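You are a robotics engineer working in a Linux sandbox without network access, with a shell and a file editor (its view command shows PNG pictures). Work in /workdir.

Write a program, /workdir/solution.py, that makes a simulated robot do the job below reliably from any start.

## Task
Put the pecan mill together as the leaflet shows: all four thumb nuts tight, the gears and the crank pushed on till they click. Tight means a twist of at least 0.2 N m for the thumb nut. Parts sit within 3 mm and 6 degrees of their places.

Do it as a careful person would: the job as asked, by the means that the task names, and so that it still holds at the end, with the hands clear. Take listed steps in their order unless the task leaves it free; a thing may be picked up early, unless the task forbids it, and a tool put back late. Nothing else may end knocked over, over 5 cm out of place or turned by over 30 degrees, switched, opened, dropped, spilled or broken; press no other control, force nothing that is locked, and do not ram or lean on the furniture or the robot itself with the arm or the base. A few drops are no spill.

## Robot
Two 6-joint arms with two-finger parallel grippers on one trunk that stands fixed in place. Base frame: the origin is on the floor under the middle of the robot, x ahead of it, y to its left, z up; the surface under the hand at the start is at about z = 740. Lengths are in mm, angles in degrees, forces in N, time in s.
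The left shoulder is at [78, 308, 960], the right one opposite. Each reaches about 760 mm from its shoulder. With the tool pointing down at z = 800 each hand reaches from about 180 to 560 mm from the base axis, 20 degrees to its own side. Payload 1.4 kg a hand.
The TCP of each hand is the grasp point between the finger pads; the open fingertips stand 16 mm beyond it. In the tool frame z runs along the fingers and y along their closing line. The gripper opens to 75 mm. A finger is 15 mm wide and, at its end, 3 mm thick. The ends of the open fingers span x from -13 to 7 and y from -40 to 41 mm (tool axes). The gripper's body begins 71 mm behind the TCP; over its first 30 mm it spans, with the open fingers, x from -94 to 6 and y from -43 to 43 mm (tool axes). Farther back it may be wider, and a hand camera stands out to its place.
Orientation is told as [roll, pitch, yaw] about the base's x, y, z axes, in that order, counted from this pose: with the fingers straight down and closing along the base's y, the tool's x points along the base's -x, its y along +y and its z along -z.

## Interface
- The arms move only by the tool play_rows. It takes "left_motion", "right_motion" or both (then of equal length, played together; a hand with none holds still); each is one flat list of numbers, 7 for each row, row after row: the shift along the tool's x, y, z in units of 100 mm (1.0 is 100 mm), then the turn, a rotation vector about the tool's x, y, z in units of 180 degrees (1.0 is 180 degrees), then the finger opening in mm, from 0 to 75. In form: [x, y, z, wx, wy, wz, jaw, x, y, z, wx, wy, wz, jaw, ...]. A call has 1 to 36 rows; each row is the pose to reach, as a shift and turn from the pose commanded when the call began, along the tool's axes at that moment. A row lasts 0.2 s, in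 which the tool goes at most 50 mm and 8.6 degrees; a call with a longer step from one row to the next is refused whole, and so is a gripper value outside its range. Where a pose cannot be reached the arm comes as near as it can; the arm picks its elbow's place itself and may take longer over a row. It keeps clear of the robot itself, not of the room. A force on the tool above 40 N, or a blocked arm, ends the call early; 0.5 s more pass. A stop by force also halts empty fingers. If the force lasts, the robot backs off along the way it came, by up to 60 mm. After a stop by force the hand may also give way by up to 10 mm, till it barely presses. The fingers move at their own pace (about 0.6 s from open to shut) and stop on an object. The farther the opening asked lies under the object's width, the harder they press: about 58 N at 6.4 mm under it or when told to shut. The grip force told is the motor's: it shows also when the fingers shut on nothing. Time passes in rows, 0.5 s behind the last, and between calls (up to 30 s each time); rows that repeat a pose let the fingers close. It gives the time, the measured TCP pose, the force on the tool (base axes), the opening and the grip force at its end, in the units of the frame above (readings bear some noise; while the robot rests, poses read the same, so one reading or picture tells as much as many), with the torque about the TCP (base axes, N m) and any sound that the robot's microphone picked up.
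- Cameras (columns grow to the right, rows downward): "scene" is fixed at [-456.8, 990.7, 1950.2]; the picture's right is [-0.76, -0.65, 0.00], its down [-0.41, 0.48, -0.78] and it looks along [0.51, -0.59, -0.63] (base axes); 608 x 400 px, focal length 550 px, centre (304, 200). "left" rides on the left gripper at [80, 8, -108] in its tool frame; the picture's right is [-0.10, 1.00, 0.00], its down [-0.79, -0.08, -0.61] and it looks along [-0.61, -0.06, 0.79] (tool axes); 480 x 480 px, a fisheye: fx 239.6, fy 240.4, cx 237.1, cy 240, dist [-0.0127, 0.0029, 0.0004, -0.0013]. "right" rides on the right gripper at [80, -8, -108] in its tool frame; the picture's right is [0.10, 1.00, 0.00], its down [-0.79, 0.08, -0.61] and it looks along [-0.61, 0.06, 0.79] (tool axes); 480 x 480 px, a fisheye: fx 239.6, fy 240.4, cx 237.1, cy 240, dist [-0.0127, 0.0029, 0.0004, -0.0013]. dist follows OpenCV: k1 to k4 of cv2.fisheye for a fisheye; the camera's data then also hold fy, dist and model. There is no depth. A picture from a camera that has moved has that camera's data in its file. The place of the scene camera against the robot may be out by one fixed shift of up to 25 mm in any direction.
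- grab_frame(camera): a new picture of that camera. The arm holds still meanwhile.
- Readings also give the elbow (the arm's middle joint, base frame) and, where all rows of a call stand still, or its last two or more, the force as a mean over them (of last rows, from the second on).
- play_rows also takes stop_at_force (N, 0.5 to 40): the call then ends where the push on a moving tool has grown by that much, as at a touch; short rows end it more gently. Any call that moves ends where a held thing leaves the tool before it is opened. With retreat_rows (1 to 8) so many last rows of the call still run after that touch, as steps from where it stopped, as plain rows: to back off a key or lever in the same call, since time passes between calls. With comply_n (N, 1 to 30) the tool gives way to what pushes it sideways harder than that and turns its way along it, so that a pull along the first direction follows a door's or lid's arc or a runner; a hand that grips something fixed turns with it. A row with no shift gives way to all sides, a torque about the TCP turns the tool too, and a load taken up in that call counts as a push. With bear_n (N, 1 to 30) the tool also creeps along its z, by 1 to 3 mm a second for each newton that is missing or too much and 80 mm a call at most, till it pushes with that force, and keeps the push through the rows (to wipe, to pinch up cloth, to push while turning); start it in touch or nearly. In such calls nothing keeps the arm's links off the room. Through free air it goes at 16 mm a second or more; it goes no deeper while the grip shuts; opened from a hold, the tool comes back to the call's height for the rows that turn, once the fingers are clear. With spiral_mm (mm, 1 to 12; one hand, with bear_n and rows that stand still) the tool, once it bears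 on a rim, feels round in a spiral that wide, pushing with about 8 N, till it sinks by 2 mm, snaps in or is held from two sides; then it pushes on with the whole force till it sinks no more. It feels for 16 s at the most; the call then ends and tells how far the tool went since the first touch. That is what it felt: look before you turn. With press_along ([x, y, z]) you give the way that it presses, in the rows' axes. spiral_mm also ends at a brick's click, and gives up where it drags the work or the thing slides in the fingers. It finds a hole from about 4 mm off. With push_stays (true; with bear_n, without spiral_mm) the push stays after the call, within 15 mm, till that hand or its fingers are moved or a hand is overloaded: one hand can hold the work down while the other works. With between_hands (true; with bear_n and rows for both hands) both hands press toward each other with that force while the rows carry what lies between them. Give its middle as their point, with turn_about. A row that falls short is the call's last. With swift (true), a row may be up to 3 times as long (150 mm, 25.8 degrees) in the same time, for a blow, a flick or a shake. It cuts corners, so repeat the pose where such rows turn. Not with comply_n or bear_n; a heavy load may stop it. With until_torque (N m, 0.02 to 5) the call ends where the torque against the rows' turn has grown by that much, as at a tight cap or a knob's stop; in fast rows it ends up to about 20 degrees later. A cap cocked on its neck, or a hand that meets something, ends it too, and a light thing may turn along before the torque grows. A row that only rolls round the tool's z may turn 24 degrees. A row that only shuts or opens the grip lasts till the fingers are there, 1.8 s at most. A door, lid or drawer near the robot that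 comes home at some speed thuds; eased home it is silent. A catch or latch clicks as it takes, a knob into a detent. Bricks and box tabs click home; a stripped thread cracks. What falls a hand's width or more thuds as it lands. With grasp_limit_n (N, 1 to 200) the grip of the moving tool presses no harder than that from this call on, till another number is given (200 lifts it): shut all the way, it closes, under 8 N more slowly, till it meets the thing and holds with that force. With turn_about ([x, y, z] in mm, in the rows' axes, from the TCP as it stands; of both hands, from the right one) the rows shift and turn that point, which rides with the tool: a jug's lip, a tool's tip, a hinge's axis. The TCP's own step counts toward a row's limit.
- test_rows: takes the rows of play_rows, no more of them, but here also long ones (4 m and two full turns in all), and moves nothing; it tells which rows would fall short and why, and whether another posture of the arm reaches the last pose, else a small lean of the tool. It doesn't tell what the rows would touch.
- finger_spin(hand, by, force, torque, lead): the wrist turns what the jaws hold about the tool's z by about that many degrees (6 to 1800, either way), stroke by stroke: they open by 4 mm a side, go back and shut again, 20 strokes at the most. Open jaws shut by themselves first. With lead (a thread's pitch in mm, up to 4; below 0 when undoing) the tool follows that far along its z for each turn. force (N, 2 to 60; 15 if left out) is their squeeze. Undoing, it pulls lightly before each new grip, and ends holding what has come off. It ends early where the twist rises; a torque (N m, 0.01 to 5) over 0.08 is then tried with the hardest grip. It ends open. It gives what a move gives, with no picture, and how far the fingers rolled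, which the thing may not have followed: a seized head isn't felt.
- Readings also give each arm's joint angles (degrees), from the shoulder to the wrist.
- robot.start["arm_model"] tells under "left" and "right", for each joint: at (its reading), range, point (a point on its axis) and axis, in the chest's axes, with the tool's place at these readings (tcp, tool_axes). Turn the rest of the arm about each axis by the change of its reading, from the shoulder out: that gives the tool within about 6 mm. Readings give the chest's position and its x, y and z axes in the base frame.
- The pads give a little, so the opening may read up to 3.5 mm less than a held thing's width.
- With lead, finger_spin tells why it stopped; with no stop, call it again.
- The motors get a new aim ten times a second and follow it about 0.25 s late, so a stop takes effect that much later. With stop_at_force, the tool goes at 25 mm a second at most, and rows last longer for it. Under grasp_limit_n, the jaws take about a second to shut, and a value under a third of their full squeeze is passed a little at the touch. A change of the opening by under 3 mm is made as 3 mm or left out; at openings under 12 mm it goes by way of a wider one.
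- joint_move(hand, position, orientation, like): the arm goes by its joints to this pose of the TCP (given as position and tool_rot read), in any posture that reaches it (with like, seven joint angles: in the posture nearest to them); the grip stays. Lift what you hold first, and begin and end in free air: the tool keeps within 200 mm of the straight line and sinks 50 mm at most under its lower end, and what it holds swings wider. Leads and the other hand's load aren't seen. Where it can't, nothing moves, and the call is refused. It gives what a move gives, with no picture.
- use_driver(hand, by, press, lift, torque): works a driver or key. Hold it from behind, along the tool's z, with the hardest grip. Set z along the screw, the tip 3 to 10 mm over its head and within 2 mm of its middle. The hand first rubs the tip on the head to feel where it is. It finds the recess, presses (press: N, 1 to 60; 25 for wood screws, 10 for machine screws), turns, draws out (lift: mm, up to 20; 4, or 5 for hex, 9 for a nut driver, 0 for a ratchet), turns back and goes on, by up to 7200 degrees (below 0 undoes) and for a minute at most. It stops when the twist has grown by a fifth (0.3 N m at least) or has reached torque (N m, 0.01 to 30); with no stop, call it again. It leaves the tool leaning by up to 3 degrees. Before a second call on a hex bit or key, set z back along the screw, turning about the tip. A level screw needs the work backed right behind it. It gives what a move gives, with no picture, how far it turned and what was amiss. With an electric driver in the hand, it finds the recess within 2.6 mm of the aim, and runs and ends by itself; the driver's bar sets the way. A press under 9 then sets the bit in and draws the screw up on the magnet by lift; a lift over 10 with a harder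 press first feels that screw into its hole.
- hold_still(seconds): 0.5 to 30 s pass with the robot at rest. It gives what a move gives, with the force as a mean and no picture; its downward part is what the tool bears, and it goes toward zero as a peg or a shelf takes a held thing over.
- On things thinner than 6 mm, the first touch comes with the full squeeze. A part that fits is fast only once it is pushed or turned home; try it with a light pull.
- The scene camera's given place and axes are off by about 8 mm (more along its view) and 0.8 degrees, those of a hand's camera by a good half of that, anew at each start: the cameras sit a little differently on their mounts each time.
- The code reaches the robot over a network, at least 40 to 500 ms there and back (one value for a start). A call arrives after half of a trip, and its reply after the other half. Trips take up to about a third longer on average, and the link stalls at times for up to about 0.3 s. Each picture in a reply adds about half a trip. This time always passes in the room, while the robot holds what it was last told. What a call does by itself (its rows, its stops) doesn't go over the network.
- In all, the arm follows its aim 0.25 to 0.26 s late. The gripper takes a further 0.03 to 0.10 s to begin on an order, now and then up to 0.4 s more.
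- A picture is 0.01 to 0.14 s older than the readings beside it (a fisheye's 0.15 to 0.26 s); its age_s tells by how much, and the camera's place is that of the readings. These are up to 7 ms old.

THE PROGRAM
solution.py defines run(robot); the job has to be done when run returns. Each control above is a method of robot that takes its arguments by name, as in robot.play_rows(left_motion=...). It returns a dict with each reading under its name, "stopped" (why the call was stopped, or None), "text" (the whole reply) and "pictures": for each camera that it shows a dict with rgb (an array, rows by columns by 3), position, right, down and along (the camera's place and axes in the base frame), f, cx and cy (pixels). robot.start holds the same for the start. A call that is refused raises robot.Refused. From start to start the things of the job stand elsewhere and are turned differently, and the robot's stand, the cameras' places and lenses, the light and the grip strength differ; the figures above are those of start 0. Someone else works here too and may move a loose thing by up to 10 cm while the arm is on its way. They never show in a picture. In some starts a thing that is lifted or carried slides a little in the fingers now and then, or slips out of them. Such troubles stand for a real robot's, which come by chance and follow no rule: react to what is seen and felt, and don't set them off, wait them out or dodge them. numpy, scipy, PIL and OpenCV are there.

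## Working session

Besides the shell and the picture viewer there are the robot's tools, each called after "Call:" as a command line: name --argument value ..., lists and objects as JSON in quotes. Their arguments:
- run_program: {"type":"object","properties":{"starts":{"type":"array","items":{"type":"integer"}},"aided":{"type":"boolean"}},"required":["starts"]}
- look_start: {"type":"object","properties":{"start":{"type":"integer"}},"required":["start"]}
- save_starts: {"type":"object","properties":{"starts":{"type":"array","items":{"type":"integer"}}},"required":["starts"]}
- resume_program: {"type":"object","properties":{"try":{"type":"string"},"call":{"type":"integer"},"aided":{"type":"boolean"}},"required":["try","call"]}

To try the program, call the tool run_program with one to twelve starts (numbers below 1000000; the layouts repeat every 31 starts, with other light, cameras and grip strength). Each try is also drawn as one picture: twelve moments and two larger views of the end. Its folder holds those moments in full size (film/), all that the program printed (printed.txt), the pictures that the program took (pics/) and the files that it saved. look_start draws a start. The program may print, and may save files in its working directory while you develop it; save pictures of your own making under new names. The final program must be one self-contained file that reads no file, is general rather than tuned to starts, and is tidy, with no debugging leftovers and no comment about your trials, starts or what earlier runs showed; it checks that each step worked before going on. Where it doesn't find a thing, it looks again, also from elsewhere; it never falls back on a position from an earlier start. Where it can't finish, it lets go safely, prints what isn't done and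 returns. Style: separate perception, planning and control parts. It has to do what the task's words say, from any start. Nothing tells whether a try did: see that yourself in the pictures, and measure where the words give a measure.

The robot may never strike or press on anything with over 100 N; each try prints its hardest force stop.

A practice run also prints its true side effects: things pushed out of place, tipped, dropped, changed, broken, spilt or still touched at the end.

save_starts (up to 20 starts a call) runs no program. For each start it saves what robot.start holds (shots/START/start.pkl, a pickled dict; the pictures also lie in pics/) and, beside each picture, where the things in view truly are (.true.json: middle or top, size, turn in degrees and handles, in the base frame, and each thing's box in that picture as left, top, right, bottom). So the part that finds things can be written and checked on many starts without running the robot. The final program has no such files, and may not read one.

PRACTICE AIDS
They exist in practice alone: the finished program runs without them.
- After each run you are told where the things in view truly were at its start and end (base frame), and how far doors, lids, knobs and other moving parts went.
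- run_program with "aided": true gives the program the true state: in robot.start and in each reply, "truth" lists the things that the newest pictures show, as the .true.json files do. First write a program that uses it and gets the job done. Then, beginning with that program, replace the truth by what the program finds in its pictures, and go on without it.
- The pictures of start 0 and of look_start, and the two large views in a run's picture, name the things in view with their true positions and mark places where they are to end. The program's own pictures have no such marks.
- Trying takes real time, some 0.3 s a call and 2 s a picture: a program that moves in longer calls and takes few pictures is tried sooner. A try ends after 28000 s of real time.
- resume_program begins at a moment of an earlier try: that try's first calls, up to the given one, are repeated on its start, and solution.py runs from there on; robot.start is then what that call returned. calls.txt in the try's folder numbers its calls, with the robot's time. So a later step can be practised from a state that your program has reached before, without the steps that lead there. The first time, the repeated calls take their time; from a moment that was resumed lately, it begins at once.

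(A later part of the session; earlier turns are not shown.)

```bash
cd /workdir; cat src/25_parts* src/30_vision*
```

```text
# ---------------------------------------------------------------- the kit and the hand
# The mill's axes: origin on the bench under the rollers' gap, x along the mill, -y to its front, z up.

TABLE = 740.0
FLOOR, SILL, TOP, STUD_TOP = 5.5, 89.3, 149.4, 169.2
SLOT_Y, AXLE_X, AXLE_Z, PLATE = 44.0, 20.0, 114.2, 4.0
STUDS = [(x, y) for y in (44.0, -44.0) for x in (-74.0, 74.0)]
LEVEL = spin(X, 90)  # lays a z axis level, pointing to the front
SIGNS = (1, -1)


def frame_pieces():
    pieces = [box((-100, 100), (-76, 64), (2, FLOOR)), box((-40, 40), (-53, -35), (54.5, SILL)),
              box((-40, 40), (35, 53), (FLOOR, SILL))]
    for i in SIGNS:
        pieces.append(box((i * 44, i * 50), (-35, 35), (FLOOR, TOP)))
        for j in SIGNS:
            pieces += [box((i * 40, i * 88), (j * 35, j * 53), (FLOOR, TOP)),
                       box((i * 34.7, i * 40), (j * 49.5, j * 53), (SILL, TOP)),
                       box((i * 34.7, i * 40), (j * 35, j * 38.5), (SILL, TOP))]
    return pieces + [barrel(2.7, (TOP, STUD_TOP), stud) for stud in STUDS]


def bearing_pieces(paint, height, notched_on_top):
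    notched, plain, sense = (height, 0, -1) if notched_on_top else (0, height, 1)
    arcs = [circle(5.6, 0, 6, (x, notched), (0, 180 * sense))[:, :2] for x in (AXLE_X, -AXLE_X)]
    face = np.vstack([(-39, plain), (39, plain), (39, notched), *arcs, (-39, notched), (-39, plain)])
    edges = [line(np.insert(face, 1, y, axis=1)) for y in (-5, 5)]
    edges += [line([(x, -5, z), (x, 5, z)]) for x, z in face[:-1] if abs(z - notched) < 0.1 or z == plain]
    return [Piece(box((-39, 39), (-5, 5), (0, height)).corners, paint=paint)] + edges


def box_pieces():
    walls = [box((-35.5, 35.5), ys, (2, 44)) for ys in ((-41, -37.8), (54.8, 58))]
    walls += [box((i * 32.3, i * 35.5), (-37.8, 54.8), (2, 44)) for i in SIGNS]
    knob = [barrel(3.2, (41, 50), (0, 22)).moved(LEVEL), barrel(8, (50, 58.3), (0, 22)).moved(LEVEL)]
    return painted("wooden", box((-35.5, 35.5), (-41, 58), (0, 2)), *walls) + painted("brass", *knob)


def roller_pieces(paint, crank_end):
    shaft = [barrel(4.8, (-53, -32.4), rims=(True, False)), barrel(4.8, (32.4, 55), rims=(False, False)),
             barrel(3.9, (55, 73), rims=(False, not crank_end))] + [barrel(2.9, (73, 90), rims=(False, True))] * crank_end
    return [piece.moved(LEVEL) for piece in painted(paint, barrel(18, (-32.4, 32.4))) + painted("grey", *shaft)]


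def cradle_pieces():
    """What the rollers lie on, in the axes of either roller."""
    return [box((-20, 20), (i * 38, i * 49), (-29, -3)) for i in SIGNS]


def sheet(xs, ys, zs):
    """A thin slab, of which only the upper edges show."""
    slab = box(xs, ys, zs)
    return Piece(slab.corners, slab.edges[4:8])


def hopper_pieces():
    def strip(half, z):
        return np.array([(-half, -half, z), (half, -half, z), (half - 3.2, 3.2 - half, z), (3.2 - half, 3.2 - half, z)])

    walls = [prism(strip(29, PLATE), strip(39.1, 59.5)).moved(spin(Z, 90 * k)) for k in range(4)]
    holes = [line(circle(3.6, PLATE, 12, stud)) for stud in STUDS] + [line(circle(19.7, PLATE))]
    return painted("grey", sheet((-88, 88), (-53, 53), (0, PLATE)), *walls) + holes


def guard_pieces():
    bars = [sheet((-25, 25), (y - 2, y + 2), (0, 4)).moved(spin(Z, a)) for y in (-23, 0, 23) for a in (0, 90)]
    return painted("white", barrel(6.8, (27.5, 44.5)), barrel(2.9, (4, 27.5)), *bars)


def lid_pieces():
    return painted("brown", barrel(12, (25, 36)), barrel(6.4, (13, 25))) + [box((-41, 41), (-41, 41), (8.5, 13))]


def gear_pieces(paint):
    return painted(paint, barrel(18.9, (0, 9)), barrel(10.1, (9, 20))) + [line(circle(4, 20, 12)), line(circle(21.5, 9, 40))]


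def nut_pieces():
    return painted("black", barrel(13.1, (5, 17)), Piece(barrel(6, (0, 5)).corners)) + [line(circle(2.8, 17, 12))]


def crank_pieces():
    handle = barrel(6.5, (4.5, 29), (0, -59), 10.2, (True, False)), barrel(10.2, (29, 46), (0, -59), 7.8, (False, True))
    return painted("brown", *handle) + painted("grey", barrel(10.6, (0, 16)), box((-6.3, 6.3), (-64, 0), (0.5, 4.5)))


# A finger's sections, in tool axes: z, its sloping back's x, its straight front's x, its thickness.
FINGER = [(15.5, -6, 5, 2.6), (8, -12.5, 6.5, 2.8), (0, -19.3, 7, 3.9), (-10, -25.7, 7, 5.4), (-20, -32.1, 7, 8.6),
          (-30, -40.6, 7, 13), (-40, -49.3, 7, 17.2), (-50, -61.1, 7, 21.3), (-60, -80, 7, 23.7)]


@lru_cache(maxsize=64)
def hand_shape(jaw):
    """The fingers at an opening and the gripper's body, as the hand's own camera sees them."""
    pieces = [Piece(box((-94, 7), (-50, 50), (-101, -62)).corners)]
    for side in SIGNS:
        rings = [np.array([(front, side * (jaw / 2 + relief), z), (front, side * (jaw / 2 + thick), z),
                           (back, side * (jaw / 2 + relief + 2), z), (back, side * (jaw / 2 + relief), z)])
                 for z, back, front, thick in FINGER for relief in [max(0, -20 - z) / 20]]
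        pieces += [Piece(np.vstack(pair)) for pair in zip(rings, rings[1:])]
        pieces += [line([r[1] for r in rings[:-1]]), line([r[3] for r in rings[:-2]]), line(rings[0][:2])]
    return Shape(pieces, 1.5)


FRAME, CRADLE = Shape(frame_pieces(), 4.0), Shape(cradle_pieces())
CHEST = Shape([Piece(box((60, 155), (y, y + 110), (825, 895)).corners) for y in range(-440, 440, 110)])
# ---------------------------------------------------------------- perception: pictures and edge fitting

def camera_pose(picture):
    axes = np.column_stack([picture[k] for k in ("right", "down", "along")])
    return pose(picture["position"], Rotation.from_matrix(axes).as_matrix())


def pixel_grid(columns, rows):
    return np.dstack(np.meshgrid(np.arange(columns), np.arange(rows)))


class View:
    """One picture of a hand's fisheye. Points are given in the camera's axes: right, down, along."""

    def __init__(self, picture, arm, width):
        self.rgb = cv2.GaussianBlur(np.asarray(picture["rgb"], np.uint8), (0, 0), 0.7)
        self.focal = np.array([picture["f"], picture["fy"]])
        self.centre = np.array([picture["cx"], picture["cy"]])
        self.dist = picture["dist"]
        self.size = np.array(self.rgb.shape[1::-1])
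        self.arm, self.joints = arm, solve(arm.side, camera_pose(picture) @ inv(arm.told_mount))
        self.fingers = hand_shape(round(width))

    @property
    def camera(self):
        return self.arm.tool(self.joints) @ self.arm.mount

    @property
    def hand(self):
        """The hand as a screen: a shape, its place in the camera's axes, and a margin."""
        return self.fingers, inv(self.arm.mount), 1.5

    @cached_property
    def open_sight(self):
        """The pixels that lie within the lens's circle and are not taken by the hand."""
        mask = cv2.dilate(silhouette(self, *self.hand[:2]), np.ones((7, 7))) == 0
        pixels = pixel_grid(*self.size)
        return mask & self.covers(pixels) & (self.rays(pixels) @ self.arm.mount[2, :3] > 0.2)

    def on_plane(self, pixels, z=TABLE):
        """Where the rays of pixels meet a level plane; far away for rays that do not."""
        camera = self.camera
        rays = self.rays(pixels) @ camera[:3, :3].T
        return camera[:3, 3] + rays * ((z - camera[2, 3]) / np.minimum(rays[..., 2:], -0.02))

    @cached_property
    def _tint(self):
        red, green, blue = np.moveaxis(np.log(np.float32(self.rgb) + 8), 2, 0)
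        tint = np.dstack([(red + green + blue) / 3, red - green, blue - green])
        coarse, spots = tint[::4, ::4], self.on_plane(pixel_grid(*self.size)[::4, ::4])
        bench = self.open_sight[::4, ::4] & (abs(spots[..., 0] - 550) < 400) & (abs(spots[..., 1]) < 900)
        like = bench & (abs(coarse[..., 1] - 0.27) < 0.22) & (coarse[..., 2] < -0.12)
        wood = np.median(coarse[like | (like.sum() < 50)], axis=0)
        for blur in (14, 7):
            weight = np.float32(bench * np.exp(-0.5 * np.sum(((coarse - wood) / (0.35, 0.05, 0.08)) ** 2, axis=2)))[..., None]
            wood = cv2.GaussianBlur(coarse * weight, (0, 0), blur) + 0.02 * wood
            wood /= cv2.GaussianBlur(weight, (0, 0), blur)[..., None] + 0.02
        return np.int8(np.clip(60 * (tint - cv2.resize(wood, tuple(self.size))), -127, 127))

    def tint(self, window):
        """How much lighter, redder and bluer than the bench's wood around it each pixel is (logarithms)."""
        return self._tint[window] / np.float32(60)

    def _stretch(self, angle):
        return np.polyval(list(self.dist[::-1]) + [1], angle * angle)

    def project(self, points):
        off = np.hypot(points[..., 0], points[..., 1]) + 1e-9
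        angle = np.minimum(np.arctan2(off, points[..., 2]), 1.5)
        return self.centre + self.focal * points[..., :2] * (angle * self._stretch(angle) / off)[..., None]

    def rays(self, pixels):
        flat = (np.asarray(pixels, float) - self.centre) / self.focal
        off = np.linalg.norm(flat, axis=-1, keepdims=True) + 1e-9
        angle = off
        for _ in range(4):
            angle = off / self._stretch(angle)
        return np.concatenate([flat / off * np.sin(angle), np.cos(angle)], axis=-1)

    def covers(self, pixels, border=4):
        inside = np.all((pixels > border) & (pixels < self.size - 1 - border), axis=-1)
        return inside & (np.linalg.norm((pixels - self.centre) / self.focal, axis=-1) < 1.05)

    def sample(self, pixels, image=None):
        pixels = np.asarray(pixels, np.float32)
        grid = pixels.reshape(pixels.shape[0], -1, 2)
        image = self.rgb if image is None else image
        values = cv2.remap(image, grid[..., 0], grid[..., 1], cv2.INTER_LINEAR, borderMode=cv2.BORDER_REPLICATE)
        return np.float32(values).reshape(pixels.shape[:-1] + image.shape[2:])


def visible_edges(view, shape, place, screens=()):
    """The edge points of a shape at a place (camera axes) that neither it nor the screens hide."""
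    eye = inv(place)[:3, 3]
    points, tangents = shape.outline(eye)
    keep = view.covers(view.project(apply(place, points)))
    keep &= abs(np.sum(unit(points - eye) * tangents, axis=1)) < 0.97
    keep[keep] = ~shape.hides(points[keep], eye)
    for screen, at, margin in screens:
        there = inv(at)
        keep[keep] = ~screen.hides(apply(there @ place, points[keep]), there[:3, 3], margin)
    return points[keep], tangents[keep]


def edge_geometry(view, place, points, tangents):
    """Pixels of edge points, the edges' normals there, and how a step of the shape moves them along these."""
    seen = apply(place, points)
    pixels = view.project(seen)
    rates = np.stack([(view.project(seen + 0.01 * place[:3, k]) - pixels) / 0.01 for k in range(3)], axis=-1)
    along = unit(np.einsum("nij,nj->ni", rates, tangents))
    normals = np.c_[-along[:, 1], along[:, 0]]
    pull = np.einsum("ni,nij->nj", normals, rates)
    return pixels, normals, np.c_[pull, np.radians(1) * np.cross(points, pull)]


def edge_strength(view, pixels, normals, reach):
    """Colour contrast across each edge point at half-pixel offsets along its normal."""
    offsets = np.arange(-2 * reach - 2, 2 * reach + 3) / 2
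    along = np.c_[normals[:, 1], -normals[:, 0]]
    lines = pixels[:, None] + normals[:, None] * offsets[None, :, None]
    colours = sum(view.sample(lines + k * along[:, None]) for k in (-1.5, 0, 1.5)) / 3
    change = np.linalg.norm(colours[:, 4:] - colours[:, :-4], axis=-1)
    level = np.linalg.norm(colours.mean(axis=1), axis=-1, keepdims=True)
    return offsets[2:-2], change / (0.5 * level + 40)


def find_edges(view, pixels, normals, reach):
    """For each edge point the offsets of the three strongest picture edges near it, and their weights."""
    offsets, strength = edge_strength(view, pixels, normals, reach)
    before, middle, after = strength[:, :-2], strength[:, 1:-1], strength[:, 2:]
    peaks = np.where((middle > before) & (middle >= after), middle, 0.0)
    best = np.argsort(-peaks, axis=1)[:, :3]
    rows = np.arange(len(pixels))[:, None]
    fine = 0.25 * (before - after) / np.minimum(before - 2 * middle + after, -1e-6)
    weight = np.clip((peaks[rows, best] - 0.04) / 0.16, 0, None)
    return offsets[1:-1][best] + np.clip(fine[rows, best], -0.25, 0.25), np.minimum(weight, weight ** 0.3)


Fit = namedtuple("Fit", "place score count info")


def fit_shape(view, shape, guess, doubt, screens=(), reaches=(10, 6, 3, 2), start=None):
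    """Moves a shape from a guessed place (camera axes; doubt: its covariance) onto the picture's edges."""
    place = guess if start is None else start
    prior = np.linalg.inv(doubt)
    for reach in reaches:
        points, tangents = visible_edges(view, shape, place, screens)
        if len(points) < 8:
            return Fit(guess, 0.0, 0, np.zeros((6, 6)))
        pixels, normals, rates = edge_geometry(view, place, points, tangents)
        offsets, weights = find_edges(view, pixels, normals, reach)
        drift, step = pose_step(inv(guess) @ place), np.zeros(6)
        trust = min(1.0, 40 / len(points))
        for width in np.geomspace(0.6 * reach, max(0.5, 0.2 * reach), 6):
            misses = offsets - (rates @ step)[:, None]
            votes = weights * np.exp(-0.5 * (misses / width) ** 2)
            votes /= votes.sum(axis=1, keepdims=True) + 0.2
            scale = trust / (0.6 * width) ** 2
            info = scale * rates.T @ (rates * votes.sum(axis=1)[:, None])
            step += np.linalg.solve(info + prior, scale * rates.T @ (votes * misses).sum(axis=1) - prior @ (drift + step))
        place = place @ step_pose(step)
    misses = offsets - (rates @ step)[:, None]
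    score = np.mean(np.max(np.minimum(weights, 1) * np.exp(-0.5 * (misses / 0.8) ** 2), axis=1))
    return Fit(place, score, len(points), info)


def silhouette(view, shape, place, pieces=None):
    """The part of the picture that a shape, or some pieces of it, cover."""
    mask = np.zeros(tuple(view.size[::-1]), np.uint8)
    for piece in shape.pieces if pieces is None else pieces:
        if len(piece.corners):
            points = apply(place, np.vstack([piece.corners, piece.edges.mean(axis=1)]))
            if points[:, 2].min() > 5:
                cv2.fillConvexPoly(mask, cv2.convexHull(np.round(8 * view.project(points)).astype(np.int32)), 1, shift=3)
    return mask


def swing(view, place, shape, by):
    """The place that a shape has if the camera is turned till it shows so many pixels farther."""
    ray = unit(apply(place, shape.centre))
    aim = view.rays(view.project(ray) + by)
    return pose(rotation=Rotation.from_rotvec(np.cross(ray, aim)).as_matrix()) @ place


def slide_onto(view, shape, place, evidence, reach):
    """Slides a shape across the picture to where it covers the most evidence (1 for it, -1 against it)."""
    mask = silhouette(view, shape, place)
    x, y, w, h = cv2.boundingRect(mask)
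    if not w:
        return place, 0.0
    window = cv2.getRectSubPix(evidence, (w + 2 * reach, h + 2 * reach), (x + (w - 1) / 2, y + (h - 1) / 2))
    _, best, _, at = cv2.minMaxLoc(cv2.matchTemplate(window, np.float32(mask[y:y + h, x:x + w]), cv2.TM_CCORR))
    return swing(view, place, shape, np.array(at) - reach), best


def contrast_maps(rgb):
    """For eight directions, how surely each pixel lies on an edge across that direction."""
    level = 0.5 * np.linalg.norm(rgb, axis=2) + 40
    across, down = [cv2.Sobel(rgb, -1, *axis, scale=0.25) for axis in ((1, 0), (0, 1))]
    xx, xy, yy = [np.sum(a * b, axis=2) / level ** 2 for a, b in ((across, across), (across, down), (down, down))]
    along = [c * c * xx + 2 * c * s * xy + s * s * yy for c, s in circle(1, 0, 8, arc=(0, 180))[:-1, :2]]
    maps = np.sqrt(np.maximum(np.float32(along), 0))
    return [cv2.GaussianBlur(m, (0, 0), 1.0) for m in np.clip((maps - np.roll(maps, 4, axis=0) - 0.02) / 0.15, 0, 1)]


def likely_shifts(view, shape, place, screens, reach, count=3):
    """The places, slid across the picture by up to so many pixels, where a shape's edges meet the most contrast, and how much."""
    points, tangents = visible_edges(view, shape, place, screens)
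    if len(points) < 8:
        return [(place, 0.0)]
    every = len(points) // 150 + 1
    pixels, normals, _ = edge_geometry(view, place, points[::every], tangents[::every])
    pixels = np.round(pixels).astype(int)
    low, span = pixels.min(axis=0), 2 * reach + 1
    maps = contrast_maps(view.sample(pixel_grid(*np.ptp(pixels, axis=0) + span) + low - reach))
    turns = np.round(np.arctan2(normals[:, 1], normals[:, 0]) / np.pi * len(maps)).astype(int) % len(maps)
    sums = sum(maps[k][y:y + span, x:x + span] for k, (x, y) in zip(turns, pixels - low))
    peaks = np.argwhere(sums >= cv2.dilate(sums, np.ones((5, 5))))
    return [(swing(view, place, shape, (x - reach, y - reach)), sums[y, x] / len(pixels))
            for y, x in peaks[np.argsort(-sums[tuple(peaks.T)])[:count]]]


def search_shape(view, shape, guess, doubt, screens, reach):
    """Fits a shape that may show up to so many pixels away from where it is guessed."""
    def merit(fit):
        drift = pose_step(inv(guess) @ fit.place)
        return fit.score - 0.005 * min(drift @ np.linalg.solve(doubt, drift), 20)

    starts = [place for place, _ in likely_shifts(view, shape, guess, screens, reach, 1 + reach // 8)] + [guess] * (reach > 10)
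    return max((fit_shape(view, shape, guess, doubt, screens, (4, 3, 2), start) for start in starts), key=merit)
```

```bash
cd /workdir; cat src/40_arms* src/42_bench* src/43_finder*
```

```text
# ---------------------------------------------------------------- the arms: kinematics and calibration

SIDES = {"left": 1, "right": -1}
OPEN = 75.0
LIMITS = np.array([[-148, 173], [-46, 118], [2, 175], [-88, 88], [2, 178], [-118, 118]], float)
UPPER_ARM, FOREARM, FOREARM_BEND, WRIST, TOOL_OUT, TOOL_ASIDE = 264.0, 252.24, np.radians(13.76), 74.0, 166.0, 44.0


def arm_base(side):
    return np.array([60.0, 300.0 * side, 960.0])


def chain(side, joints):
    """For joint angles: the places of shoulder, elbow, wrist bend and wrist centre, and the tool's pose."""
    swing_, shoulder, elbow, bend, wave, roll = np.moveaxis(np.radians(joints), -1, 0)[..., None]
    out = np.cos(swing_) * X - side * np.sin(swing_) * Y

    def lean(angle):
        return out * np.sin(angle) + Z * np.cos(angle)

    pitch = shoulder + elbow + bend
    links = np.cumsum([arm_base(side) + 20 * out, UPPER_ARM * lean(shoulder),
                       FOREARM * lean(shoulder + elbow - FOREARM_BEND), WRIST * lean(pitch)], axis=0)
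    z = lean(pitch) * np.sin(wave) - side * np.cross(Z, out) * np.cos(wave)
    x = lean(pitch + np.pi / 2)
    x = x * np.cos(roll) - side * np.cross(z, x) * np.sin(roll)
    tool = np.zeros(x.shape[:-1] + (4, 4))
    tool[..., :3, :] = np.stack([x, np.cross(z, x), z, links[3] + TOOL_OUT * z + TOOL_ASIDE * x], axis=-1)
    tool[..., 3, 3] = 1
    return np.moveaxis(links, 0, -2), tool


def solve(side, tool):
    """Joint angles for tool poses; not a number where the arm is too short."""
    x, z = tool[..., :3, 0], tool[..., :3, 2]
    wrist = tool[..., :3, 3] - TOOL_OUT * z - TOOL_ASIDE * x - arm_base(side)
    out = unit(wrist * (1, 1, 0))
    pitch = np.arctan2(np.sum(z * out, -1), z[..., 2]) % (2 * np.pi)
    wave = np.arccos(np.clip(-side * np.sum(z * np.cross(Z, out), -1), -1, 1))
    u, v = np.sum(wrist * out, -1) - 20 - WRIST * np.sin(pitch), wrist[..., 2] - WRIST * np.cos(pitch)
    cosine = (u * u + v * v - UPPER_ARM ** 2 - FOREARM ** 2) / (2 * UPPER_ARM * FOREARM)
    fold = np.arccos(np.where(abs(cosine) <= 1, cosine, np.nan))
    shoulder = np.arctan2(u, v) - np.arctan2(FOREARM * np.sin(fold), UPPER_ARM + FOREARM * np.cos(fold))
    elbow = fold + FOREARM_BEND
    x0 = out * np.cos(pitch)[..., None] - Z * np.sin(pitch)[..., None]
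    roll = np.arctan2(np.sum(np.cross(x0, x) * z, -1), np.sum(x0 * x, -1))
    swing_ = np.arctan2(-side * out[..., 1], out[..., 0])
    return np.degrees(np.stack([swing_, shoulder, elbow, pitch - shoulder - elbow, wave, -side * roll], axis=-1))


def leeway(joints):
    """Degrees left to the nearest joint limit or to the stretched elbow."""
    room = np.minimum(joints - LIMITS[:, 0], LIMITS[:, 1] - joints)
    room[..., 2] = np.minimum(room[..., 2], (joints[..., 2] - 18) / 2)
    return np.nan_to_num(room.min(axis=-1), nan=-99.0)


def jacobian(side, joints):
    """Shift (m) and turn (rad) of the tool, in base axes, for each radian of each joint."""
    tools = chain(side, joints + np.vstack([np.zeros(6), 0.01 * np.eye(6)]))[1]
    turns = Rotation.from_matrix(tools[1:, :3, :3] @ tools[0, :3, :3].T).as_rotvec()
    return np.c_[(tools[1:, :3, 3] - tools[0, :3, 3]) / 1000, turns].T / np.radians(0.01)


class Arm:
    """Where a hand truly is for given readings. Its errors: joint offsets, two sags and a step of the tool."""

    EXPECTED = np.r_[0, -0.3, -1.6, 0, 0, 0, 0.25, 1.4, np.zeros(6)]
    DOUBT = np.r_[1.5, 1.5, 1.5, 2.5, 2.5, 2.5, 0.15, 0.5, 1.0, 0.7, 1.0, 0.2, 0.2, 0.3]

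    def __init__(self, side, mount):
        self.side, self.errors = side, self.EXPECTED.copy()
        self.told_mount = self.mount = mount

    @staticmethod
    def _offsets(joints, errors):
        angles = np.radians(np.cumsum(joints[..., 1:4], axis=-1))
        fore = np.sin(angles[..., 1] - FOREARM_BEND) + 0.5 * np.sin(angles[..., 2]) * np.sin(np.radians(joints[..., 4]))
        offsets = np.zeros(joints.shape) + errors[:6]
        offsets[..., 1] += errors[6] * (1.5 * np.sin(angles[..., 0]) + fore)
        offsets[..., 2] += errors[7] * fore
        return offsets

    def tool(self, joints, errors=None):
        errors = self.errors if errors is None else errors
        return chain(self.side, joints + self._offsets(joints, errors))[1] @ step_pose(errors[8:])

    def joints(self, tool):
        true = solve(self.side, tool @ inv(step_pose(self.errors[8:])))
        return true - self._offsets(true - self._offsets(true, self.errors), self.errors)


def camera_doubt(place, millimetres, degrees):
    """The doubt about a thing's place, in its own axes, that comes from a doubt about the camera's."""
    carry = adjoint(inv(place))
    return carry @ spread(*[millimetres] * 3, *[degrees] * 3) @ carry.T


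def bench_doubt(place, sideways, upward, yaw, tilt=0.3):
    """The doubt, in its own axes, about the place of a thing that lies on the bench."""
    carry = adjoint(pose(rotation=place[:3, :3].T))
    return carry @ spread(sideways, sideways, upward, tilt, tilt, yaw) @ carry.T


def fit_noise(fit):
    """The doubt that a fit leaves, in the thing's axes: a thing's size tells its distance only roughly."""
    ray = inv(fit.place)[:3, 3]
    noise = inv(fit.info + 1e-4 * np.eye(6)) + camera_doubt(fit.place, 0.7, 0.2)
    noise[:3, :3] += np.outer(ray, ray) * (0.012 if fit.count > 300 else 0.04) ** 2
    return noise


def merge(place, doubt, measures):
    """The likeliest place for a guess and for measured places, each with its doubt; outliers count less."""
    steps = np.array([pose_step(inv(place) @ seen) for seen, _ in measures])
    weights, step = inv(np.array([noise for _, noise in measures])), np.zeros(6)
    for slack in (1e4, 100, 20, 10):
        counted = weights / (1 + np.einsum("ni,nij,nj->n", steps - step, weights, steps - step) / slack)[:, None, None]
        step = np.linalg.solve(inv(doubt) + counted.sum(axis=0), np.einsum("nij,nj->i", counted, steps))
    return place @ step_pose(step)


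class Landmark:
    """A thing at rest on the bench. Sightings may still shift it and turn it about the upright."""

    def __init__(self, place, height_doubt=0.3):
        self.first, self.step, self.doubt = place, np.zeros(4), np.array([40, 40, height_doubt, 15])

    def moved(self, step):
        return pose(self.first[:3, 3] + step[:3], turn(Z, step[3]) @ self.first[:3, :3])

    @property
    def place(self):
        return self.moved(self.step)


Sighting = namedtuple("Sighting", "arm joints landmark place weight")


class Calibration:
    """Fits both arms' errors and the landmarks' places to all sightings so far."""

    def __init__(self, arms):
        self.arms, self.sightings = list(arms), []
        self.doubts = {arm: spread(*Arm.DOUBT) for arm in arms}

    def add(self, view, landmark, fit):
        self.sightings.append(Sighting(view.arm, view.joints, landmark, fit.place, inv(fit_noise(fit))))

    def forget(self, landmark):
        self.sightings = [s for s in self.sightings if s.landmark is not landmark]

    @staticmethod
    def _cameras(arm, joints):
        """A camera's poses for the arm's errors as they are, and with each of them a little greater."""
        trials = arm.errors + 0.01 * np.eye(len(arm.errors) + 1)[:, 1:]
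        return np.array([arm.tool(joints, errors) for errors in trials]) @ arm.mount

    def solve(self, rounds=2):
        marks = list(dict.fromkeys(s.landmark for s in self.sightings))
        size = len(Arm.DOUBT)
        firm = np.concatenate([Arm.DOUBT] * 2 + [mark.doubt for mark in marks]) ** -2.0
        for _ in range(rounds):
            drift = np.concatenate([arm.errors - Arm.EXPECTED for arm in self.arms] + [mark.step for mark in marks])
            normal, pull = np.diag(firm), -firm * drift
            places = np.array([[mark.moved(mark.step + d) for d in 0.01 * np.eye(5)[:, 1:]] for mark in marks])
            for k, arm in enumerate(self.arms):
                seen = [s for s in self.sightings if s.arm is arm]
                if not seen:
                    continue
                which = np.array([marks.index(s.landmark) for s in seen])
                cameras = self._cameras(arm, np.array([s.joints for s in seen])) @ np.array([s.place for s in seen])
                there = inv(places[which]).swapaxes(0, 1)
                misses = pose_step(np.concatenate([there[0] @ cameras, there[1:] @ cameras[0]]))
                rates = ((misses[0] - misses[1:]) / 0.01).swapaxes(0, 1)
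                for s, index, miss, rate in zip(seen, which, misses[0], rates):
                    columns = np.r_[k * size:(k + 1) * size, 2 * size + 4 * index + np.arange(4)]
                    weighed = rate @ s.weight / (1 + miss @ s.weight @ miss / 10)
                    normal[np.ix_(columns, columns)] += weighed @ rate.T
                    pull[columns] += weighed @ miss
            doubt = inv(normal)
            step = doubt @ pull
            for k, arm in enumerate(self.arms):
                own = slice(k * size, (k + 1) * size)
                arm.errors, self.doubts[arm] = arm.errors + step[own], doubt[own, own]
            for mark, change in zip(marks, step[2 * size:].reshape(-1, 4)):
                mark.step = mark.step + change

    def doubt(self, view, place):
        """The doubt, in its own axes, about where a thing at a known place shows in a picture."""
        seen = inv(self._cameras(view.arm, view.joints)) @ place
        rates = pose_step(inv(seen[0]) @ seen[1:]) / 0.01
        return rates.T @ self.doubts[view.arm] @ rates + camera_doubt(seen[0], 0.8, 0.3)
# ---------------------------------------------------------------- perception: the mill and the parts on the bench

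def fit_mount(view):
    """Finds how a camera sits on its hand, from a picture of the open fingers."""
    told = inv(view.arm.told_mount)
    doubt = camera_doubt(told, 6, 0.35)
    return max((fit_shape(view, view.fingers, told, doubt, (), (14, 10, 6, 3, 2, 2), shift(z=z) @ told) for z in (-10, 0, 10)),
               key=lambda fit: fit.score)


def redness(view):
    red, green, _ = np.moveaxis(np.float32(view.rgb), 2, 0)
    return np.clip(((red - green) / (red + green + 12) - 0.25) * 10, -1, 1) * view.open_sight


def bench_grid(pitch, z=TABLE, low=(100, -720), high=(900, 720)):
    return np.stack(np.meshgrid(np.arange(low[0], high[0], pitch), np.arange(low[1], high[1], pitch), z, indexing="ij"), -1)


def spot_mill(views):
    """The spot on the bench above which all pictures show the most red, and how surely they do."""
    grid = bench_grid(12, TABLE + np.array([30, 70, 110]))
    votes = sum(view.sample(view.project(apply(inv(view.camera), grid)), redness(view)) for view in views)
    votes = cv2.GaussianBlur(votes.mean(axis=2) / len(views), (0, 0), 3)
    best = np.unravel_index(votes.argmax(), votes.shape)
    return grid[best][0] * (1, 1, 0) + TABLE * Z, votes[best]


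def upright(place, z=TABLE):
    return flat_pose(*place[:2, 3], yaw_of(place), z)


def outline_mill(views, spot):
    """The frame's place at which its outline covers the red of the pictures best, but for a half turn."""
    evidence = [redness(view) for view in views]

    def judge(place):
        slid = [slide_onto(view, FRAME, inv(view.camera) @ place, red, 36) for view, red in zip(views, evidence)]
        moved = np.median([(view.camera @ seen)[:3, 3] for view, (seen, _) in zip(views, slid)], axis=0)
        return sum(cover for _, cover in slid), flat_pose(*moved[:2], yaw_of(place), TABLE)

    place = pose(spot)
    for turns in (range(0, 180, 15), (-8, -4, 0, 4, 8)):
        place = max((judge(place @ spin(Z, a)) for a in turns), key=lambda found: found[0])[1]
    return place


def fit_mill(view, place, doubt, screens=(), search=True):
    """Fits the frame in one picture, near a place on the bench."""
    guess, screens = inv(view.camera) @ place, [view.hand, *screens]
    best = fit_shape(view, FRAME, guess, doubt, screens, (6, 4, 3, 2))
    for roll in (0, -4, 4) if search else ():
        if best.score < 0.55:
            start = slide_onto(view, FRAME, pose(rotation=turn(guess[:3, 3], roll)) @ guess, redness(view), 40)[0]
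            best = max(best, fit_shape(view, FRAME, guess, doubt, screens, (12, 8, 5, 3, 2, 2), start), key=lambda f: f.score)
    return best


def find_mill(views, spot, calibration):
    """The frame as a landmark; its sightings calibrate the arms. None if the pictures do not show it."""
    rough, doubt = outline_mill(views, spot), spread(25, 25, 25, 5, 5, 6)
    trials = [[fit_mill(view, rough @ spin(Z, a), doubt) for view in views] for a in (0, 180)]
    fits = max(trials, key=lambda fits: sum(fit.score ** 2 for fit in fits))
    good = [(view, fit) for view, fit in zip(views, fits) if fit.score > 0.4]
    if len(good) < 3:
        return None
    mill = Landmark(upright(good[0][0].camera @ good[0][1].place))
    for view, fit in good:
        calibration.add(view, mill, fit)
    calibration.solve(5)
    return mill
# ---------------------------------------------------------------- perception: finding parts

PAINTS = ("grey", "silver", "black", "white", "blue", "brass", "brown", "wooden")
LAYERS = np.array([4.0, 13.0, 22.0, 31.0, 42.0])
CELL = 4.0


def ramp(value, zero, one):
    return np.clip((value - zero) / (one - zero), 0, 1)


def paint_maps(view, window=np.s_[:, :]):
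    """For each pixel and each of the paints, how well they agree: from 0 to 255."""
    light, red, blue = cv2.split(view.tint(window))
    rgb = np.float32(view.rgb[window]) + 8
    bluish = np.maximum(ramp(blue, 0.4, 0.55), ramp(rgb[..., 2] / rgb[..., 0], 1.1, 1.3) * ramp(red, -0.15, -0.25))
    grey = ramp(blue, 0.05, 0.15) * ramp(blue, 0.55, 0.42) * ramp(red, -0.01, -0.08)
    black = np.maximum(grey * ramp(light, 0.0, -0.35), ramp(light, -0.7, -1.1) * ramp(blue, -0.3, -0.1) * ramp(red, 0.25, 0.1))
    white = ramp(blue, 0.02, 0.11) * (1 - bluish) * ramp(red, 0.01, -0.05) * ramp(light, -0.7, -0.25)
    brown = ramp(red + 0.55 * blue, 0.02, 0.06) * ramp(light, -0.05, -0.2) * ramp(red, 0.35, 0.25) * ramp(blue, -0.2, -0.08)
    wooden = ramp(abs(light), 0.12, 0.35) * ramp(blue, 0.13, 0.06) * ramp(blue, -0.6, -0.4) * ramp(red, 0.4, 0.3)
    return np.uint8(255 * np.dstack([grey, grey, black, white, bluish, ramp(blue, -0.3, -0.55), brown, wooden]))


def sight_lines(view, screens, rim=0):
    """The pixels that are taken neither by the hand nor by the screens (shapes with their places on the bench)."""
    mask, there = np.zeros_like(view.open_sight, np.uint8), inv(view.camera)
    for shape, place in screens:
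        mask |= silhouette(view, shape, there @ place)
    return view.open_sight & (cv2.dilate(mask, np.ones((2 * rim + 1,) * 2)) == 0)


@lru_cache(maxsize=None)
def stencils(kind, rest):
    """For each turn of a lying part, weights on the cells round it: for its paints inside it, against them beside it."""
    place, period = kind.rests[rest]
    half = int(np.hypot(*apply(place, kind.shape.corners)[:, :2].T).max() / CELL) + 5
    grid = np.stack(np.meshgrid(*[CELL * np.arange(-half, half + 1)] * 2, LAYERS, indexing="ij"), axis=-1)
    coats = {paint: Shape([Piece(p.corners) for p in kind.shape.pieces if p.paint == paint])
             for paint in {p.paint for p in kind.shape.pieces} - {None}}
    found = {}
    for yaw in np.arange(0, max(period, 1), 15 if half < 22 else 10):
        points = apply(inv(spin(Z, yaw) @ place), grid.reshape(-1, 3))
        found[yaw] = []
        for paint, coat in coats.items():
            depth = coat.depth(points).reshape(grid.shape[:-1])
            inside = ramp(depth, 1.5, -1.5)
            beside = (depth.min(axis=2, keepdims=True) > 7) & (depth < 15) & inside.any(axis=(0, 1))
            weights = (inside / inside.sum() - beside / beside.sum()) / len(coats)
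            found[yaw] += [(PAINTS.index(paint), layer, np.float32(weights[..., layer]))
                           for layer in range(len(LAYERS)) if weights[..., layer].any()]
    return found


Guess = namedtuple("Guess", "score kind place usual")


class PaintVotes:
    """For cells above a stretch of the bench, the share of the pictures that show each paint there."""

    def __init__(self, views, screens, low=(100, -720), high=(900, 720)):
        self.grid = bench_grid(CELL, TABLE + LAYERS, low, high).astype(np.float32)
        votes, seen = np.zeros(self.grid.shape[:-1] + (len(PAINTS),), np.float32), np.float32(0.02)
        for view in views:
            points = apply(np.float32(inv(view.camera)), self.grid)
            pixels = view.project(points)
            weight = view.sample(pixels, np.uint8(sight_lines(view, screens)))
            weight *= (250 / np.linalg.norm(points, axis=-1)) ** 4
            votes += weight[..., None] * view.sample(pixels, paint_maps(view))
            seen = seen + weight
        self.shares = np.ascontiguousarray((votes / (255 * seen[..., None])).transpose(3, 2, 0, 1))

    def guesses(self, kind, count):
        """The likeliest spots for a kind of part; for each the ways that it may lie there, the best first."""
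        ways = [(rest, yaw) for rest in range(len(kind.rests)) for yaw in stencils(kind, rest)]
        scores = np.array([sum(cv2.filter2D(self.shares[paint, layer], -1, weights)
                               for paint, layer, weights in stencils(kind, rest)[yaw]) for rest, yaw in ways])
        best = scores.max(axis=0)
        peaks = np.argwhere((best >= cv2.dilate(best, np.ones((9, 9)))) & (best > 0.1))
        for i, j in peaks[np.argsort(-best[tuple(peaks.T)])[:count]]:
            near = np.s_[max(i - 4, 0):i + 5, max(j - 4, 0):j + 5]
            spots = self.grid[near][:, :, 0, :2].reshape(-1, 2)
            guesses = [Guess(score[near].max(), kind, flat_pose(*spots[score[near].argmax()], yaw, TABLE) @ kind.rests[rest].place,
                             rest == 0)
                       for (rest, yaw), score in zip(ways, scores)]
            yield sorted((g for g in guesses if g.score > 0.6 * best[i, j]), key=lambda g: -g.score)


def screens_for(view, things):
    there = inv(view.camera)
    return [view.hand] + [(shape, there @ place, 1.0) for shape, place in things]


def near_things(things, spot, reach=170):
    return [(shape, place) for shape, place in things if np.linalg.norm(apply(place, shape.centre) - spot) < shape.radius + reach]


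def best_views(views, shape, place, things, count):
    """The pictures that show a thing the largest and least hidden."""
    points = apply(place, shape.centre + 0.6 * (shape.corners[::len(shape.corners) // 8] - shape.centre))
    rated = []
    for view in views:
        camera = view.camera
        clear = view.sample(view.project(apply(inv(camera), points)), np.uint8(view.open_sight))[:] > 0
        for screen, at in things:
            clear &= ~screen.hides(apply(inv(at), points), apply(inv(at), camera[:3, 3]), 3.0)
        rated.append(clear.mean() ** 2 / np.linalg.norm(camera[:3, 3] - points.mean(axis=0)))
    return [views[k] for k in np.argsort(rated)[::-1][:count] if rated[k] > 1 / 900]


def paint_match(view, shape, place, screens):
    """By how much more a shape's paints show within its outline than round it."""
    whole = silhouette(view, shape, place)
    window = cv2.dilate(whole, np.ones((13, 13)))
    x, y, w, h = cv2.boundingRect(window)
    crop, sight = np.s_[y:y + h, x:x + w], view.open_sight.copy()
    for screen, at, _ in screens[1:]:
        sight &= (silhouette(view, screen, at) == 0) | (at[2, 3] > place[2, 3])
    around = (window > cv2.dilate(whole, np.ones((5, 5))))[crop] & sight[crop]
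    if not around.any():
        return 0.0
    maps, matches = paint_maps(view, crop) / 255, []
    for paint in {p.paint for p in shape.pieces} - {None}:
        within = (silhouette(view, shape, place, [p for p in shape.pieces if p.paint == paint]) & sight)[crop] > 0
        if within.any():
            shown = maps[..., PAINTS.index(paint)]
            matches.append(shown[within].mean() - shown[around].mean())
    return np.mean(matches or [0.0])


Find = namedtuple("Find", "score kind place sightings")


def measure(kind, start, views, screens, calibration):
    """Fits a lying part in several pictures at once, and rates how well it matches them: above 1 is a match."""
    shape, place = kind.shape, start
    doubts = [calibration.doubt(view, start) for view in views]
    for reach, sideways, yaw in ((9, 6, 6), (4, 1.5, 1.5)):
        loose = bench_doubt(place, sideways, min(sideways, kind.lift), yaw)
        fits = [search_shape(view, shape, inv(view.camera) @ place, doubt + loose, hidden, reach)
                for view, doubt, hidden in zip(views, doubts, screens)]
        measures = [(view.camera @ fit.place, (fit_noise(fit) + doubt) / (fit.score + 0.01) ** 2)
                    for view, fit, doubt in zip(views, fits, doubts)]
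        place = merge(start, bench_doubt(start, 20, kind.lift, 20, 0.02), measures)
        if np.mean(sorted(fit.score for fit in fits)[-3:]) < 0.55 * kind.pass_mark:
            return Find(0.0, kind, start, [])
    best = sorted(zip(views, fits, screens), key=lambda seen: -seen[1].score)[:3]
    score = np.mean([fit.score + 0.3 * paint_match(view, shape, fit.place, hidden) for view, fit, hidden in best])
    return Find(score / kind.pass_mark, kind, place, list(zip(views, fits)))


def examine(guesses, views, things, calibration):
    """Tries the ways that a part may lie at a spot against the edges in the best pictures."""
    kind, spot = guesses[0].kind, guesses[0].place
    things = near_things(things, spot[:3, 3])
    views = best_views(views, kind.shape, spot, things, 5)
    if len(views) < 2:
        return Find(0.0, kind, spot, [])
    screens = [screens_for(view, things) for view in views]

    def promise(guess):
        return 0.5 * guess.score + 0.05 * guess.usual + np.mean([
            likely_shifts(view, kind.shape, inv(view.camera) @ guess.place, hidden, 9, 1)[0][1]
            for view, hidden in zip(views[:3], screens)])

    rivals, finds = sorted(guesses[:24], key=promise, reverse=True) if len(guesses) > 1 else guesses, []
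    while rivals and len(finds) < 3 and (not finds or finds[0][0].score > 0):
        finds.append((measure(kind, rivals[0].place, views, screens, calibration), rivals[0]))
        rivals = [g for g in rivals if gap(g.place, finds[-1][1].place @ kind.turns)[1].min() > 40]
    return max(finds, key=lambda tried: tried[0].score * (1 + 0.04 * tried[1].usual))[0]


def overlaps(kind, place, things):
    core = apply(place, kind.shape.centre + 0.7 * (kind.balls[:, :3] - kind.shape.centre))
    return any(np.mean(shape.depth(apply(inv(at), core)) < 7) > 0.3 for shape, at in near_things(things, place[:3, 3], 60))


def find_parts(kind, count, votes, views, things, calibration):
    """Up to so many matches or near matches for a kind of part, apart from the things that are known."""
    finds = []
    for guesses in votes.guesses(kind, 8 + 4 * count):
        taken = things + [(kind.shape, find.place) for find in finds if find.score > 1.08]
        if len(taken) == len(things) + count:
            break
        if not overlaps(kind, guesses[0].place, taken):
            finds.append(examine(guesses, views, taken, calibration))
    chosen = []
    for find in sorted(finds, key=lambda find: -find.score):
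        if find.score > 0.75 and not overlaps(kind, find.place, things + [(kind.shape, other.place) for other in chosen]):
            chosen.append(find)
    return chosen[:count]


def bare_share(views, screens):
    """For each cell of the bench, the share of the pictures that show nothing there but wood or the screens."""
    grid = bench_grid(CELL)[:, :, 0]
    votes = seen = 0.1
    for view in views:
        light, red, blue = cv2.split(view.tint(np.s_[:, :]))
        rough = cv2.morphologyEx(light, cv2.MORPH_GRADIENT, np.ones((3, 3)))
        bare = ramp(rough, 0.22, 0.12) * ramp(abs(blue + 0.05), 0.2, 0.13) * ramp(abs(red + 0.5 * blue), 0.07, 0.04)
        points = apply(inv(view.camera), grid)
        pixels = view.project(points)
        weight = view.sample(pixels, np.uint8(sight_lines(view, screens, 5))) * np.minimum(1, 330 / np.linalg.norm(points, axis=-1)) ** 4
        votes, seen = votes + weight * view.sample(pixels, cv2.erode(bare, np.ones((3, 3)))), seen + weight
    return votes / seen
```

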